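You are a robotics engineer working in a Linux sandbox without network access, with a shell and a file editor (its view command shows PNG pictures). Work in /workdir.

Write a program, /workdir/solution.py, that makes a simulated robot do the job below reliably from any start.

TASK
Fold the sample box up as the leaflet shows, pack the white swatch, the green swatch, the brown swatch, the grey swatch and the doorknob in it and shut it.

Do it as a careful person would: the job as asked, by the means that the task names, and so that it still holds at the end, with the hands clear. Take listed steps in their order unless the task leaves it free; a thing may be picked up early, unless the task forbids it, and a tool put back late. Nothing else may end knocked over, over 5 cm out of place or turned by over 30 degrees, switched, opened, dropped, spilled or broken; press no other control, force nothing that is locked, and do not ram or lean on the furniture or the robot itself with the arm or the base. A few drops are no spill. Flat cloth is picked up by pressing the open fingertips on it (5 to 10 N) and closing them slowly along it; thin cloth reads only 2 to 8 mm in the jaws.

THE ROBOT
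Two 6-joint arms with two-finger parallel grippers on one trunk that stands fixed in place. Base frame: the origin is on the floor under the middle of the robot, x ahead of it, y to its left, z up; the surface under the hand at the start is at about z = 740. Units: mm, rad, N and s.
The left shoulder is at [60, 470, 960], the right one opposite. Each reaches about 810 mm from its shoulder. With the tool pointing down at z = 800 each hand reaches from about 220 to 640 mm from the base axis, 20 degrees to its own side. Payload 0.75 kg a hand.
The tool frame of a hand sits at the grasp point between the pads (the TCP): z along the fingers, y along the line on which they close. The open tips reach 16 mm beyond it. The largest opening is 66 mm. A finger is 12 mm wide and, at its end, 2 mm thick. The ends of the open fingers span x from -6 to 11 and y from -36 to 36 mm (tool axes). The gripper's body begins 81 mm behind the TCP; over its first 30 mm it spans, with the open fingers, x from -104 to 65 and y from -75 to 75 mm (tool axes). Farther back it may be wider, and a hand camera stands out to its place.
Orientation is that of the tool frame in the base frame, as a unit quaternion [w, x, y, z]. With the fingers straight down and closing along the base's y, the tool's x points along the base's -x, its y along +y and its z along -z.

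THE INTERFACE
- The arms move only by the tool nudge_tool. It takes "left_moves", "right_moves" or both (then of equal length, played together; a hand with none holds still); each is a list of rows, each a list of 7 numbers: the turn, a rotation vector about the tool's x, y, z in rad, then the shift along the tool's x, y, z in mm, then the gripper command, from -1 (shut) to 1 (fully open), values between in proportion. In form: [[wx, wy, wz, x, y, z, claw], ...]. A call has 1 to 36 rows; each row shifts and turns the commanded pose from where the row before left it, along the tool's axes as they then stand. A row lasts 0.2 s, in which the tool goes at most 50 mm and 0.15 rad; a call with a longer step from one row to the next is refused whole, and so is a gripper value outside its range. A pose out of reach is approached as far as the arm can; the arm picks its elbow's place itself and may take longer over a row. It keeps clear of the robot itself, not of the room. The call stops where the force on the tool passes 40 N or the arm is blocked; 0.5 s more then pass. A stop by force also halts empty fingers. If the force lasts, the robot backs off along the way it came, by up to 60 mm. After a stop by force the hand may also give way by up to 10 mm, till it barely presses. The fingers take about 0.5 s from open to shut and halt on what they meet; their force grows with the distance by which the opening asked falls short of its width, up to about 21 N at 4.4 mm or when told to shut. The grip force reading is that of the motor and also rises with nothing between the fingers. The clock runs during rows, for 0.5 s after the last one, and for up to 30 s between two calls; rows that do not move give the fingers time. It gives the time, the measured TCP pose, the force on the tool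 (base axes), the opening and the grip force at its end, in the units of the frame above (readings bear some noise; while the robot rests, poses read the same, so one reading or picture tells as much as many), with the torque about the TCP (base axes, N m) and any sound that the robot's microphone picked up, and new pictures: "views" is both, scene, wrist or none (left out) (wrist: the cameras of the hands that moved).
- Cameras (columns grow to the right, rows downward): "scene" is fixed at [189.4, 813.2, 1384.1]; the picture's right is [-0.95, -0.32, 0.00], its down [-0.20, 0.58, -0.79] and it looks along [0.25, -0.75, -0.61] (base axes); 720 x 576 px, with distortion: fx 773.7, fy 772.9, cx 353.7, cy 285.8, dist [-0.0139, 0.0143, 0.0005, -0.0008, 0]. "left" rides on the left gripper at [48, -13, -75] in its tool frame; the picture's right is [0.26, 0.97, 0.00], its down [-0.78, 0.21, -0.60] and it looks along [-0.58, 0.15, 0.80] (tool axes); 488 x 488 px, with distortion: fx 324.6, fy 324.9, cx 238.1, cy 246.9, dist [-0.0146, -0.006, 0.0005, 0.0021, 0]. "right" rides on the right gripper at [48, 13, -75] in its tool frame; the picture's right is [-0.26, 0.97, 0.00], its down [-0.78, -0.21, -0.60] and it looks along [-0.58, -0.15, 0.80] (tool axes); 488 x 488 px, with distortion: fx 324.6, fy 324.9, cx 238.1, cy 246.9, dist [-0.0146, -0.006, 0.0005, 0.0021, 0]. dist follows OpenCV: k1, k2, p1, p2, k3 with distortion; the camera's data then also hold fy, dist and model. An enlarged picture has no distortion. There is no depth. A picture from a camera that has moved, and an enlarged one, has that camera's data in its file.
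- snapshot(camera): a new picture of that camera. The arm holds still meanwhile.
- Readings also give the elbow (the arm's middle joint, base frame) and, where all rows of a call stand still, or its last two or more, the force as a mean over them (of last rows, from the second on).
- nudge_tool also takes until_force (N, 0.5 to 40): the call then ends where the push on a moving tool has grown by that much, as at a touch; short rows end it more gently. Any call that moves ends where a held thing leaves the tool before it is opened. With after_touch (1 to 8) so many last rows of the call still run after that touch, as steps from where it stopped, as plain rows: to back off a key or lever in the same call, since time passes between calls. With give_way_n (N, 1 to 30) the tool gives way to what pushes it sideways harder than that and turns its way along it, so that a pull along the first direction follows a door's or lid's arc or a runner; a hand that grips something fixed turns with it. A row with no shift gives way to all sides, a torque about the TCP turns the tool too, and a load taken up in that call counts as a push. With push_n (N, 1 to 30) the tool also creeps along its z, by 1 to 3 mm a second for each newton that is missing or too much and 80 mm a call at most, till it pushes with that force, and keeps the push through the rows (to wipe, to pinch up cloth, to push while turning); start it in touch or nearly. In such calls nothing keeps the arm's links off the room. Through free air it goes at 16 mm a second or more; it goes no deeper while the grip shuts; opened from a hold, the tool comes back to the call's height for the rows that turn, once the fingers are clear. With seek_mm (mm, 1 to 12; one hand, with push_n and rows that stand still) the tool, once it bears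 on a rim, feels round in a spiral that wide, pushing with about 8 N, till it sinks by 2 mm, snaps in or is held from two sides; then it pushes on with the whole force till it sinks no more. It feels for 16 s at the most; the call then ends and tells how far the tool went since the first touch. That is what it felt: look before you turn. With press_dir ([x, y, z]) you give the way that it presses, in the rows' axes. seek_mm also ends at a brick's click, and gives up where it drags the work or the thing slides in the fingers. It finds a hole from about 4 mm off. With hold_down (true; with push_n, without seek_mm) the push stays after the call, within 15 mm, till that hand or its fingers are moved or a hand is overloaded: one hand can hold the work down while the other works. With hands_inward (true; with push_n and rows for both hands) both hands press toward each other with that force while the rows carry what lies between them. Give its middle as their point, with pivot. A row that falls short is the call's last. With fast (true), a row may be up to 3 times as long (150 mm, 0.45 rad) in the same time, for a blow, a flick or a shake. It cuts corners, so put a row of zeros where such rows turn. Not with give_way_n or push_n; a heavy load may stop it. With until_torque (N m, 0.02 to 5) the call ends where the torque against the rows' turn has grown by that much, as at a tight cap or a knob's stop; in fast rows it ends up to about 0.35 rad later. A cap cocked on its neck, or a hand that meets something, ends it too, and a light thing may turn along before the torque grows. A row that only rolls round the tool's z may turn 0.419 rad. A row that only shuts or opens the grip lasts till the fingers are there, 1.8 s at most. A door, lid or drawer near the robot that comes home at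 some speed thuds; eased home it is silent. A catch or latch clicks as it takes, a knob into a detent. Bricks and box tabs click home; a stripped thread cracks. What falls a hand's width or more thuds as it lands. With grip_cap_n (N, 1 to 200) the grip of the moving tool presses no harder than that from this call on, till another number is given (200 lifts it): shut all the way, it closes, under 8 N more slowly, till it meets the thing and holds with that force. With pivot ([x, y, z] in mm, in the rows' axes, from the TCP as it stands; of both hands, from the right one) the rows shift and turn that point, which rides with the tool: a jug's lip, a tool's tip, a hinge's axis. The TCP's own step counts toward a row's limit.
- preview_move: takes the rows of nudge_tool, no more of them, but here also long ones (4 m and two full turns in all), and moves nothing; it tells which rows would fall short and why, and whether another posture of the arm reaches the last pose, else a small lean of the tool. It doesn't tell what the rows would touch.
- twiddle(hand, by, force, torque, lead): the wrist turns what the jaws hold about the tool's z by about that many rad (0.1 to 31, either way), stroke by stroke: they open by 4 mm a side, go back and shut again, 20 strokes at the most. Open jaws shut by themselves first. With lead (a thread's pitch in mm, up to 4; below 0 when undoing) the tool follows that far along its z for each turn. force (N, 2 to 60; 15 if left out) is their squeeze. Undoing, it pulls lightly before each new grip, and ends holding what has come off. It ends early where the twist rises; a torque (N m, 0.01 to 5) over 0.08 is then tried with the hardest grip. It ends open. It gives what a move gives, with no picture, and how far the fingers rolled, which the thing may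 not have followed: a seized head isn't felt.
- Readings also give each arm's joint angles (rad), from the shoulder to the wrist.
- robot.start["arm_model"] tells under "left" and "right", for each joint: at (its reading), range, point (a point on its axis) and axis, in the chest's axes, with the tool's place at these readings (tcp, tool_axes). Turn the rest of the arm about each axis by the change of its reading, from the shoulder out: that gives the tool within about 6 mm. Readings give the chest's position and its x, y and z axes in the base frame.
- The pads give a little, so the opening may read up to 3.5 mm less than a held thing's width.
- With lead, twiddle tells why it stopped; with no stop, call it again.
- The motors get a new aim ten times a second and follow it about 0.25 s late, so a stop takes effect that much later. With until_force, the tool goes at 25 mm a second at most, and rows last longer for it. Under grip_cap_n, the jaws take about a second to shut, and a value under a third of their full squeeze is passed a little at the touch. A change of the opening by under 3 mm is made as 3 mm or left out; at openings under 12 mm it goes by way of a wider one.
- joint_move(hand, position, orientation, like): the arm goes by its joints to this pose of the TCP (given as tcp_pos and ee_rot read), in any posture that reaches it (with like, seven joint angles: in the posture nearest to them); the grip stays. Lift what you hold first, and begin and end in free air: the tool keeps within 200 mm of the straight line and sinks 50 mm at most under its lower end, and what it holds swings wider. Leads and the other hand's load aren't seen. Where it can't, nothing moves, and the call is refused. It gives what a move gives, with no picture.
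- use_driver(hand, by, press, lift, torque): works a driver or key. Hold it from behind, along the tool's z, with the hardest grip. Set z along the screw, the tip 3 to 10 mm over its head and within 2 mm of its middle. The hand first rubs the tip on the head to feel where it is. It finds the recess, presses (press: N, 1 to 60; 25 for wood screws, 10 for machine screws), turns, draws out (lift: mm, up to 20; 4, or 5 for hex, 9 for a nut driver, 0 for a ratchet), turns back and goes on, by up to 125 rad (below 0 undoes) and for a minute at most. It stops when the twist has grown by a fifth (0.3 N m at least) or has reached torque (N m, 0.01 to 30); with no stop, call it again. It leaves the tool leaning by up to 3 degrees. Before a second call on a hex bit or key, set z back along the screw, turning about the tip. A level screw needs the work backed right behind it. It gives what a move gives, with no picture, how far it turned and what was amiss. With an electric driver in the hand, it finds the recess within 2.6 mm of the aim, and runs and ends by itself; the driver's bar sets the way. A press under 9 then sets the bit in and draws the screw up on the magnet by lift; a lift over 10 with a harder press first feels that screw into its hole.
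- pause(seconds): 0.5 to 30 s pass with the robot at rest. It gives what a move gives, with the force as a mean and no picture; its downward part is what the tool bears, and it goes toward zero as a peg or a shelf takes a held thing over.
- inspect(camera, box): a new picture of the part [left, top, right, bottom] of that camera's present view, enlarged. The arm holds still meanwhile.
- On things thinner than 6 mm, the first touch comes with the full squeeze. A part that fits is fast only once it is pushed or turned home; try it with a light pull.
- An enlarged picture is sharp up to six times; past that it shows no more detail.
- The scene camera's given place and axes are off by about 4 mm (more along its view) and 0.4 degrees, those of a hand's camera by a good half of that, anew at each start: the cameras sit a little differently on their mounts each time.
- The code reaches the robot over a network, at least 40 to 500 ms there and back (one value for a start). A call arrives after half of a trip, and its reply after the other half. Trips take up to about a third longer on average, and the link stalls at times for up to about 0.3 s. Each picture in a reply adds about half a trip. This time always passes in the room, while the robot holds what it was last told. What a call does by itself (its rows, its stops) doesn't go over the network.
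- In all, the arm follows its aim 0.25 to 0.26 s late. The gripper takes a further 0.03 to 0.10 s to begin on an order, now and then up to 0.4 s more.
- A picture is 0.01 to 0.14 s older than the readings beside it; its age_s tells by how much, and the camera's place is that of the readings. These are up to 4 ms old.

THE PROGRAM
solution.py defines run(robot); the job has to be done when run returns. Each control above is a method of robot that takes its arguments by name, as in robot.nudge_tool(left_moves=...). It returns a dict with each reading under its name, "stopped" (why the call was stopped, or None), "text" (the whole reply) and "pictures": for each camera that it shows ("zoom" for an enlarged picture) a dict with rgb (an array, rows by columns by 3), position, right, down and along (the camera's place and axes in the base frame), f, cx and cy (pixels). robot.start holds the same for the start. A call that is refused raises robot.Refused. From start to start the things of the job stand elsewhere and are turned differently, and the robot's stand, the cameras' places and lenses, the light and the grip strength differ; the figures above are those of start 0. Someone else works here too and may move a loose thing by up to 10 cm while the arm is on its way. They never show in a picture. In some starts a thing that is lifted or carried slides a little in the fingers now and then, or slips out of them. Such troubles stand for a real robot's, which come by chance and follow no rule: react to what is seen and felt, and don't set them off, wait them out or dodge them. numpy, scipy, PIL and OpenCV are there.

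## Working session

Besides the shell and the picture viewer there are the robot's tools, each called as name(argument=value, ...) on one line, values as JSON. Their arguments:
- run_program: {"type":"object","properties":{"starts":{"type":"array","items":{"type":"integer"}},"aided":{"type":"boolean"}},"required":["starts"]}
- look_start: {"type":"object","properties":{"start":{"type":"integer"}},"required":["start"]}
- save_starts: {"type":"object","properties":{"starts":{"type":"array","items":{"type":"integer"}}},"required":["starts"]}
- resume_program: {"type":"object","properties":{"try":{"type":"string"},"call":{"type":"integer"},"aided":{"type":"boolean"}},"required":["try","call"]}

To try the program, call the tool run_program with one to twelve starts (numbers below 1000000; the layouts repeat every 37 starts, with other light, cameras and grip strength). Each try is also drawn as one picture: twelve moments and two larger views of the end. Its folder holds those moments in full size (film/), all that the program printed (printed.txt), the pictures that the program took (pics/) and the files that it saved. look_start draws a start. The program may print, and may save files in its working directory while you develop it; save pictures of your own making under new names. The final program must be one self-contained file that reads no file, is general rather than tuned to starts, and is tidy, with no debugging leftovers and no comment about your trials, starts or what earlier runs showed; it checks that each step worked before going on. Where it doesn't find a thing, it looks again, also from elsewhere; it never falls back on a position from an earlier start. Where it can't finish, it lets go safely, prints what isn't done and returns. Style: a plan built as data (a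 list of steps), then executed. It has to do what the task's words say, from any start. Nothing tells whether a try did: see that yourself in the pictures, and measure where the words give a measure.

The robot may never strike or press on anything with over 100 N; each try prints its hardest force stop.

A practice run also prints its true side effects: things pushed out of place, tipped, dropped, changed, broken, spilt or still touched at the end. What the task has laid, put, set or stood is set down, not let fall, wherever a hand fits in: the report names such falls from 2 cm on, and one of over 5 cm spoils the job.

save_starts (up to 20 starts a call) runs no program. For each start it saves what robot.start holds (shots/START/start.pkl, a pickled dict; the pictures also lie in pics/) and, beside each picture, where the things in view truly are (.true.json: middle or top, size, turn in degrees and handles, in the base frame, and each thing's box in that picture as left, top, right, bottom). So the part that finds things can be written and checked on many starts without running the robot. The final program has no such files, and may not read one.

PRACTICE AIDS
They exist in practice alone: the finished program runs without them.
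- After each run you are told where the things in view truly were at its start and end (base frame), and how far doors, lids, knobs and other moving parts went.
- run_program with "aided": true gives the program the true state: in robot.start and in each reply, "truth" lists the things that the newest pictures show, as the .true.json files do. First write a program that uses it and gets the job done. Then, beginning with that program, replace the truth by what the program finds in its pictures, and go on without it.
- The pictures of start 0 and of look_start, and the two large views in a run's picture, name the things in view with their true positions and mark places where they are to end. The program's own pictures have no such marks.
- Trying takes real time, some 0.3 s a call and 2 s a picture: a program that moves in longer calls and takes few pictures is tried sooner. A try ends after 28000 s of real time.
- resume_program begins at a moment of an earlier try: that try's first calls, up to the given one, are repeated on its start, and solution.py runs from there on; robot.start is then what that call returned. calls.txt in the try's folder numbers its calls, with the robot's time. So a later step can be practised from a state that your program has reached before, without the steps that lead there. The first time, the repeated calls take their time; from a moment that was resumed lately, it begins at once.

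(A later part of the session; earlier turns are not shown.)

```bash
cd /workdir && cat dev.py dev4.py
```

```text
from boxm import *
import pickle,itertools
np.set_printoptions(precision=1,suppress=True,linewidth=200)
OTHER={'left':'right','right':'left'}
def up(T,d): return pose(T[:3,:3],T[:3,3]+[0,0,d])
class Job(Rig):
    def __init__(s,robot):
        super().__init__(robot); s.ang={}; s.calls=0; s.claim={h:None for h in SIGN}
    def take(s,r):
        s.calls+=1
        snd=[l for l in r['text'].split('\n') if l and not l.startswith(('left','right','clock','chest','stopped','truth','true'))]
        if snd: print('   TEXT',[x[:100] for x in snd])
        return super().take(r)
    @property
    def B(s): return flat(s.boxes[-1])
    def sync(s):
        b,a=truth(s.r['truth']); s.boxes[-1]=b; s.ang.update(a)
    def rep(s,n,h=None,off=(0,0,15.5)):
        x='' if h is None else '%s w%.0f f%s '%(tf(inv(s.B)@s.arm[h].true(),off).round(),s.r[h+'_width'],np.round(np.array(s.r[h+'_ft_force'])@s.B[:3,:3]).astype(int))
        print(n,x+brief(s.r))
    def solve_path(s,h,Ts):
        a=s.arm[h]; qs=[]; q=None
        try:
            for T in Ts: q=a.motor(T,np.array([0,0,0,0,1.,0])+(ik(h,T) if ik(h,T) is not None else 0) if q is None else q); qs.append(q)
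        except ValueError: return None
        qs=np.array(qs)
        return None if len(qs)>1 and np.abs(np.diff(qs,axis=0)).max()>2 else qs
    def best(s,h,cands,avoid=None,w=66,skip=None):
        """cands: (cost, poses, payload); picks the one that reaches with most margin and room"""
        out=[]; card=None if skip is None else cloud(s.B,s.ang,skip)
        for cost,Ts,pay in cands:
            qs=s.solve_path(h,Ts)
            if qs is None: continue
            m=min((qs-QMIN).min(),(QMAX-qs).min(),np.abs(qs[:,4]).min()-.15,(qs[:,2].min()-.35)/2)/D
            A=np.vstack([balls(h,T,q,w) for T,q in zip(Ts,qs)]); c=room(A); o=60 if avoid is None else gap(A,avoid)
            k=gap(A,card) if card is not None and len(card) else 99
            out.append((cost+max(0,15-m)*.6+max(0,20-c)*1.+max(0,40-o)*.5+max(0,10-k)*2,(round(m),round(c),round(o),round(k)),A,pay))
        if not out: raise RuntimeError(h+' cannot reach')
        b=min(out,key=lambda t:t[0]); return b
    def travel(s,grip=None,views=None,**goals):
        paths={}
        for h,T in goals.items():
            a=s.arm[h]; q0=a.at; q1=s.solve_path(h,[T])[0]; n=max(2,int(np.abs(q1-q0).max()/.25)+1); z=min(a.goal()[2,3],T[2,3]); P=[]
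            for t in np.arange(1,n+1)/n:
                X=a.true(q0+(q1-q0)*t); X[2,3]=max(X[2,3],z); P.append(W(X,grip))
            paths[h]=P
        return s.move(step=40,free=True,views=views,**paths)
    def park(s,*hs): s.travel(**{h:home(h) for h in hs})
    def land(s,h,T,force,**kw):
        s.move(free=True,**{h:up(T,14)}); s.move(step=4,**{h:up(T,-1)}); s.press(h,[0,0,-10]); return s.press(h,[0,0,-force],**kw)
    def leave(s,h,d=90,grip=None,**kw):
        a=s.arm[h]; a.at=a.q.copy(); T=a.true(); return s.move(**{h:[W(T,None,rows=2),W(up(T,8),grip,step=5),up(T,d)]},**kw)
    def holds(s,h,spots):
        C=[]
        for k,p in enumerate(spots):
            p=tf(s.B,[*p,3]); rad=np.arctan2(*(p-SHOULDER[h])[1::-1])
            for t,da,roll in itertools.product((10,20,30,40),(-40,-20,0,20,40),(0,90,-90,150,-150)):
                R=rz(rad+da*D)@ry(np.pi-t*D)@rz(roll*D); low=np.abs(R[2,:2])@[5.5,2]; T=tip(R,p+[0,0,low])
                C.append((k*.3+t*.08+abs(roll)*.005,[up(T,70),T],T))
        return C
    def hold(s,h,spots,avoid,force=20):
        c,m,A,T=s.best(h,s.holds(h,spots),avoid,0,()); print('hold',h,m,tf(inv(s.B)@T,[0,0,15.5]))
        s.travel(grip=-1,**{h:up(T,70)}); s.land(h,T,force); s.claim[h]=A; s.rep('held',h)
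    def shift(s,h,n,b,spots=(0,20,-20,40,-40)):
        th=s.ang[n]; M=flat(b)@inv(s.B); C=[]
        for (i,x),beta,sx in itertools.product(enumerate(spots),(0,10,-10,20,-20),(1,-1)):
            T=s.jaws(s.crease(n),th-90,beta,sx,rx(th*D)@[x,24,0],0); C.append((i*.3+abs(beta)*.15,[up(T,60),T,M@T,up(M@T,60)],T))
        _,m,A,T=s.best(h,C,None,40); print('shift',m); T=inv(s.B)@T
        s.travel(grip=.3,views='wrist',**{h:up(s.B@T,60)}); s.sync(); b0=s.boxes[-1]
        s.move(step=12,free=True,**{h:s.B@T}); s.move(hold=3,opt=dict(grip_cap_n=200),**{h:W(None,-1,rows=3)}); s.rep('pinched',h)
        s.move(step=8,**{h:[up(flat(b0+(b-b0)*t)@T,1) for t in np.linspace(0,1,5)]}); s.rep('moved',h)
        s.move(views='wrist',**{h:[W(None,.3,rows=3),up(flat(b)@T,60)]}); s.sync(); s.rep('shifted')
    def side(s,h,n,spots,holdspots,upto=135):
        s.prise(h,n,51,spots)
        _,m,A,P=s.best(h,s.pushes(n,51,spots,upto)); print('push',m)
        s.hold(OTHER[h],holdspots,np.vstack([A,s.body(h)])); s.sync(); _,m,A,P=s.best(h,s.pushes(n,51,spots,upto),s.claim[OTHER[h]]); s.push(h,P,n)
    def body(s,h): a=s.arm[h]; return balls(h,a.true(),a.q,s.r[h+'_width'])
    def free(s,h): s.leave(h); s.claim[h]=None; s.park(h)
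    def crease(s,n): return frames(s.B,s.ang)[PANELS[n][0]]@HINGE[n]
    def jaws(s,H,alpha,beta,sx,p,off):
        """tool pose in the crease's frame: rolled by alpha, leaning by beta; the point off (y: outward) of the tips lies at p"""
        R=rx(alpha*D)@ry(beta*D)@np.diag([sx,-sx,-1.]); return H@tip(R,p,[5.5*sx*np.sign(beta),-sx*off,15.5])
    def stroke(s,H,k,r,th0,th1,a0=-2.6,amax=32):
        """poses and openings that carry the flap's end from th0 to th1 while the inner tip stays on the parent"""
        x,beta,sx,d=k; out=[]
        end=lambda th:(rx(th*D)@[0,r,-1.5]+[0,d,-1.5])[1:]
        E=end(th0); h=max(0,(rx(-a0*D)@[0,*E])[2])
        for th in np.linspace(th0,th1,max(2,int((th1-th0)/6)+1)):
            E=end(th); rho=np.hypot(*E); al=np.clip(np.arctan2(E[1],E[0])/D-np.arcsin(min(1,h/rho))/D,a0,amax)
            _,y,z=rx(-al*D)@[0,*E]; w=y-z*np.tan(5*D); out.append((s.jaws(H,al,beta,sx,[x,-d,1],-w/2),w,al,th))
        return out
    def prise(s,h,n,r,spots,cap=12,bias=2,press=25,d=None,seq=(28,46)):
        d=59.5-r if d is None else d
        def path(k):
            H=s.crease(n); P=[s.jaws(H,a,k[1],k[2],[k[0],-d,1.5],-w/2) for a,w in((-2.6,66),(15,66),(32,66))]
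            return [up(P[0],50)]+P
        _,m,A,k=s.best(h,[(i*.3+abs(beta)*.15,path((x,beta,sx,d)),(x,beta,sx,d)) for i,x in enumerate(spots) for beta in(0,8,-8,16,-16,24,-24) for sx in(1,-1)],s.claim[OTHER[h]])
        print('prise',n,m,k); P=path(k); s.travel(grip=1,views='wrist',**{h:P[0]}); s.sync(); P=path(k); H=s.crease(n)
        s.land(h,P[1],press); f=np.array([0,0,-press]); G=lambda w:np.clip(w/33-1,-1,1); th0=s.ang.get(n,0)+(s.ang['inner'] if n=='top' else 0); a0=-2.6; arm=s.arm[h]
        def seat():
            p=tf(inv(H)@arm.true(),[5.5*k[2]*np.sign(k[1]),k[2]*33,15.5]); return H@pose(p=[p[0]-k[0],0,p[2]-1]),-p[1]
        for i in range(3):
            m=np.array(s.r[h+'_moment'])@H[:3,0]/(press*.033); H2,d2=seat(); print('  bal %.2f d %.1f dz %.1f'%(m,d2,H2[2,3]-H[2,3]))
            if -.7<m<.05: break
            a0+=np.clip((m+.3)*.9,-.8,1); s.move(**{h:W(s.jaws(H2,a0,k[1],k[2],[k[0],-d2,1],-33),1,f,rows=2)})
        H,d=seat(); k=(*k[:3],d)
        for th1 in seq:
            S=s.stroke(H,k,r,th0,th1,a0); fb=f-H[:3,1]*bias
            s.move(hold=3,step=3,opt=dict(grip_cap_n=cap),**{h:[W(S[0][0],G(S[0][1]-10),fb,rows=2)]}); s.rep(' shut g%.0f'%s.r[h+'_finger_force'],h)
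            s.move(step=4,hold=8,views='wrist',**{h:[W(T,G(w-10),fb) for T,w,al,th in S[1:]]}); s.rep(' up %.0f a%.0f w%.0f'%(th1,S[-1][2],S[-1][1]),h)
            s.move(step=5,views='wrist',**{h:[W(s.jaws(H,S[-1][2],k[1],k[2],[k[0],-d,1],-33),1,f),W(s.jaws(H,a0,k[1],k[2],[k[0],-d,1],-33),1,f,step=8)]}); s.sync(); th0=s.ang[n]+(s.ang['inner'] if n=='top' else 0); s.rep(' set',h)
        s.leave(h,60)
    def pushes(s,n,r,spots,upto,stiff=4.4,tilts=(0,-12,-24,12)):
        C=[]; H=s.crease(n); th0=s.ang[n]
        for (i,x),beta,sx,al in itertools.product(enumerate(spots),(0,10,-10,20,-20,30,-30),(1,-1),tilts):
            P=[]; lap0=min(17,r*np.sin(th0*D)-3); a=al
            for k,th in enumerate([th0]+list(np.linspace(th0,upto,14))):
                lap=np.interp(th,[th0,85],[lap0,min(lap0,11)]); pad=min(th,85+al) if 0 else max(th,85+al)
                a=al+max(0,th-110)*.8*(al<0); pad=max(th,85+a)
                p=rx(th*D)@[0,r,-1.5]-rx(pad*D)@[0,lap,0]+[x,6*(k==0),0]
                f=H[:3,:3]@rx(th*D)@[0,0,stiff*min(th-th0,.43*th+7)/(r-lap*(th>85+a))]
                P.append(W(s.jaws(H,a,beta,sx,p,33),1,f))
            C.append((i*.3+abs(beta)*.12+al*.05,[up(P[0].T,50)]+[w.T for w in P[::2]],P))
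        return C
    def push(s,h,P,n,wait=6):
        s.travel(grip=1,**{h:up(P[0].T,50)}); s.move(free=True,**{h:P[0]}); s.move(step=5,views='wrist',**{h:P[1:]}); s.rep('pushed',h)
        print('  lag',s.crease(n)[:3,:3].T@(s.arm[h].goal()-s.arm[h].true())[:3,3]); s.take(s.robot.pause(seconds=wait)); s.rep(' held')
        back=[W(w.T,1,w.force*.4) for w in P[-3:5:-2]]; T=pose(back[-1].T[:3,:3],back[-1].T[:3,3]+s.crease(n)[:3,1]*8)
        s.move(step=10,views='wrist',**{h:back+[T,W(up(T,50),step=30)]}); s.sync(); s.rep('set')
def ear(s,h,n,upto=135,wait=5):
    H=s.crease(n); th0=s.ang.get(n,0); up_=np.sign(H[2,0]); C=[]
    for beta,sx,ph in itertools.product((0,10,-10,20,-20),(1,-1),(0,25,50)):
        P=[]
        for k,th in enumerate([th0]+list(np.linspace(th0,upto,14))):
            turn=np.clip(th,ph,upto-ph); E=H@pose(rx(th*D)); nrm=(H@pose(rx(turn*D)))[:3,2]; nrm=unit(nrm*[1,1,0])
            R=aim(DOWN,np.cross(nrm,DOWN)*sx); rad=unit((H[:3,3]-SHOULDER[h])*[1,1,0]); R=rv(np.cross(DOWN,rad)*beta*D)@R
            p=tf(E,[up_*(106.5+20),36,-1.5-7*(k==0)]); sg=-np.sign(R[:,1]@nrm)
            pad=np.array([[x,sg*y,z] for x,y,z in((6,33,15.5),(-5,33,15.5),(14,35.8,-16),(-17,35.8,-16))]); out=((pad-[0,sg*33,15.5])@R.T@E[:3,2]).max()
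            P.append(W(tip(R,p-E[:3,2]*out,[0,sg*33,15.5]),1,E[:3,2]*1.2*min(th-th0,.43*th+7)/36))
        C.append((abs(beta)*.2+ph*.1,[up(P[0].T,60)]+[w.T for w in P[::2]],P))
    return C
def ear_go(s,h,n,wait=5):
    s.sync(); _,m,A,P=s.best(h,ear(s,h,n),s.claim[OTHER[h]]); print('ear',n,m)
    s.travel(grip=1,**{h:up(P[0].T,60)}); s.move(free=True,step=15,**{h:P[0]}); s.move(step=10,views='wrist',**{h:P[1:]}); s.rep('pushed',h); s.take(s.robot.pause(seconds=wait))
    back=[W(w.T,1) for w in P[-3:6:-2]]
    s.move(step=14,views='wrist',**{h:back+[W(up(back[-1].T,60),step=30)]}); s.sync(); s.rep('set')
def play(robot,steps,resume=None):
    if resume:
        g=pickle.load(open(resume,'rb')); g.robot=robot; g.r=robot.start; first=g.step
    else: g=Job(robot); first=0
    for i in range(first,len(steps)):
        steps[i](g); g.step=i+1; rb,r=g.robot,g.r; g.robot=g.r=None
        pickle.dump(g,open(f'st{i+1}.pkl','wb')); g.robot,g.r=rb,r; print(f'== step {i+1} done, call {g.calls}')
from dev3 import *
def inner_pose(s,sx,x,F,T,V,d,al=None):
    E=frames(s.B,{'front':F,'top':T,'inner':V-T})['inner']@HINGE['inner']
    R=s.crease('front')[:3,:3]@rx((F+V-90 if al is None else al)*D)@np.diag([sx,-sx,-1.])
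    return tip(R,tf(E,[x,d,0]))
def set_inner(s,h,x=0,press=28,amax=46):
    arm=s.arm[h]
    def path(sx):
        T,V=s.ang['top'],angle(s,'top'); P=[inner_pose(s,sx,x,0,T,V,14)]
        P+=[inner_pose(s,sx,x,0,T*(1-t),V+(85-V)*t,14-4*t) for t in np.linspace(0,1,5)[1:]]
        return [P[0]@pose(p=[0,0,-55])]+P+[inner_pose(s,sx,x,0,0,90+amax,1)]
    _,m,A,sx=s.best(h,[(0,path(sx),sx) for sx in(1,-1)],s.claim[OTHER[h]],20); print('inner',m,sx)
    s.travel(grip=-.2,views='wrist',**{h:path(sx)[0]}); s.sync(); P=path(sx); H=s.crease('front')
    s.move(step=15,free=True,**{h:P[1]}); s.move(hold=2,opt=dict(grip_cap_n=200),**{h:W(None,-1,rows=3)}); s.rep(' pinched',h)
    s.move(step=6,**{h:[W(T,-1,DOWN*(4+2*i)) for i,T in enumerate(P[2:-1])]}); s.rep(' flat',h)
    s.move(step=4,**{h:W(inner_pose(s,sx,x,0,0,88,1),-.8,DOWN*12)}); s.rep(' down',h); s.press(h,DOWN*press); s.rep(' pressed',h)
    p=tf(inv(H)@arm.true(),[0,0,15.5]); o=pose(p=H[:3,:3]@[0,0,p[2]-1.5])
    for V in (110,125,90+amax):
        s.move(step=6,views='both',**{h:W(o@inner_pose(s,sx,x,0,0,V,1.5),-1,DOWN*press)}); s.rep(' roll %d'%V,h)
    s.take(s.robot.pause(seconds=5)); s.rep(' held',h)
    s.move(step=10,views='both',**{h:[W(o@inner_pose(s,sx,x,0,0,90,1.5),-1,DOWN*10),W(None,-.3,DOWN*3,rows=3)]}); s.rep(' back',h)
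    s.leave(h,70,views='wrist'); s.sync(); s.rep(' set')
def down1(s,h='left'):
    for p in s.P[4:8]: s.move(step=7,**{h:p}); s.rep(' fork %s'%tf(inv(s.B)@p[-1].T,[0,0,15.5]).round(),h)
    s.sync(); H=s.crease('front')
    s.move(step=5,views='both',**{h:W(s.jaws(H,0,0,-1,[0,1.5,16],14),G(27),H[:3,:3]@[0,-2,-3])}); s.rep('upright',h)
    unbrace(s,OTHER[h]); s.sync(); s.hold(OTHER[h],[(0,20),(0,0),(-20,20),(0,-20)],s.body(h),32); s.sync()
def click(s,h='left'):
    a=s.arm[h]; H=s.crease('front')
    def go(n,y,z,w,g,F,al=0,wait=0,**k):
        s.move(step=4,hold=3,**k,**{h:W(s.jaws(H,al,0,-1,[0,y,z],w/2),g,H[:3,:3]@[0,*F])})
        if wait: s.take(s.robot.pause(seconds=wait))
        s.rep('%s g%.0f'%(n,s.r[h+'_finger_force']),h)
    go('down',1.5,2,29,G(29),(-2,-6),views='both'); go('squeeze',1.5,2.5,22,-1,(0,0),wait=3)
    go('lift',1.5,3,20,-1,(0,10),wait=3); go('out',1.5,3,16,-1,(10,10),wait=3,views='both'); go('out',1.5,3,12,-1,(20,10),wait=3,views='both');go('out',1.5,3,10,-1,(22,16),wait=3,views='both'); go('dn',1.5,1,10,-1,(0,-8),views='both')
def seat_top(s,h='left'):
    s.sync(); H=s.crease('front')
    s.move(**{h:W(s.jaws(H,0,0,-1,[0,-3.4,75],0),-1)},free=True); s.land(h,s.jaws(H,0,0,-1,[0,-3.4,54],0),10); s.rep('top10',h)
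    s.press(h,DOWN*25,views='both'); s.rep('top25',h); s.take(s.robot.pause(seconds=3)); s.leave(h,80,views='both'); s.rep('left')
def raise_back(s,h='right',n='near wing',upto=90):
    def path(sx,rel):
        P=[]
        for b in np.linspace(0,upto,9):
            F=frames(s.B,{**s.ang,'back':b,n:90}); L=F['lid'][:3,:3]; z=-(L[:,2]*np.cos(rel*D)-L[:,1]*np.sin(rel*D))
            P.append(tip(aim(z,np.cross(L[:,0],z)*sx),tf(F[n],[np.sign(HINGE[n][0,1])*(102+22),-270,1.5])))
        return [P[0]@pose(p=[0,0,-50])]+P
    _,m,A,k=s.best(h,[(abs(rel-55)*.1,path(sx,rel),(sx,rel)) for sx in(1,-1) for rel in (45,55,60)],None,20); print('raise',m,k)
    s.hold(OTHER[h],[(0,20),(0,40),(30,40),(0,55)],np.vstack([A,s.body(h)]),15)
    s.travel(grip=-.3,views='wrist',**{h:path(*k)[0]}); s.sync(); P=path(*k)[1:]
    s.move(step=15,free=True,**{h:P[0]}); s.move(hold=2,opt=dict(grip_cap_n=200),**{h:W(None,-1,rows=3)}); s.rep(' pinched',h)
    s.move(step=14,views='both',**{h:P[1:]}); s.rep(' turned',h); s.take(s.robot.pause(seconds=5))
    s.move(step=14,views='both',**{h:[P[-2],P[-3],P[-4],W(None,-.3,rows=3),W(P[-4]@pose(p=[0,0,-60]),step=25)]}); s.sync(); s.rep(' set')
    s.free(OTHER[h])
def lid_pose(s,B,L,a,lean,sx,off=0,u=0):
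    F=frames(s.B,{'back':B,'lid':L})['lid']; z=s.B[:3,:3]@[0,np.sin(lean*D),-np.cos(lean*D)]
    return tip(aim(z,np.cross(s.B[:3,0],z)*sx),tf(F,[u,-142.6-a,-off]))
def shut1(s,h='right',a=110):
    keys=[(s.ang['back'],0,90,25),(s.ang['back'],0,90,3),(70,0,85,3),(90,0,80,3),(90,20,70,3),(90,40,55,3),(90,55,45,3),(90,68,40,3),(90,76,35,3),(90,83,30,3),(90,90,30,3)]
    path=lambda sx:[lid_pose(s,B,L,a,lean,sx,off) for B,L,lean,off in keys]
    _,m,A,sx=s.best(h,[(0,path(sx),sx) for sx in(1,-1)],None,0); print('shut',m,sx); P=path(sx)
    g=OTHER[h]; H=s.crease('front'); Ts=[s.B@tip(aim([0,-.7,-.7],[0,-sx,sx]),[0,92,57]) for sx in(1,-1)]
    _,m,_,T=s.best(g,[(0,[up(T,40),T],T) for T in Ts],A,0); print('holder',m)
    s.travel(grip=-1,**{g:up(T,50)}); s.land(g,T,15); s.rep('held',g)
    s.travel(grip=-1,**{h:pose(P[0][:3,:3],P[0][:3,3]-s.B[:3,1]*70+[0,0,120])}); s.move(**{h:[pose(P[0][:3,:3],P[0][:3,3]-s.B[:3,1]*70),P[0]]},free=True)
    for T,k in list(zip(P,keys))[1:]:
        if k[1]==68: s.leave(g,20); s.move(views='wrist',**{g:s.arm[g].goal()@pose(p=[0,0,-70])})
        s.move(step=12,views='both',**{h:T}); s.rep(str(k),h)
    s.press(h,DOWN*12); s.rep('pressed',h); s.take(s.robot.pause(seconds=5)); s.leave(h,80,views='both'); s.rep('left'); s.take(s.robot.pause(seconds=5)); s.rep('later')
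```

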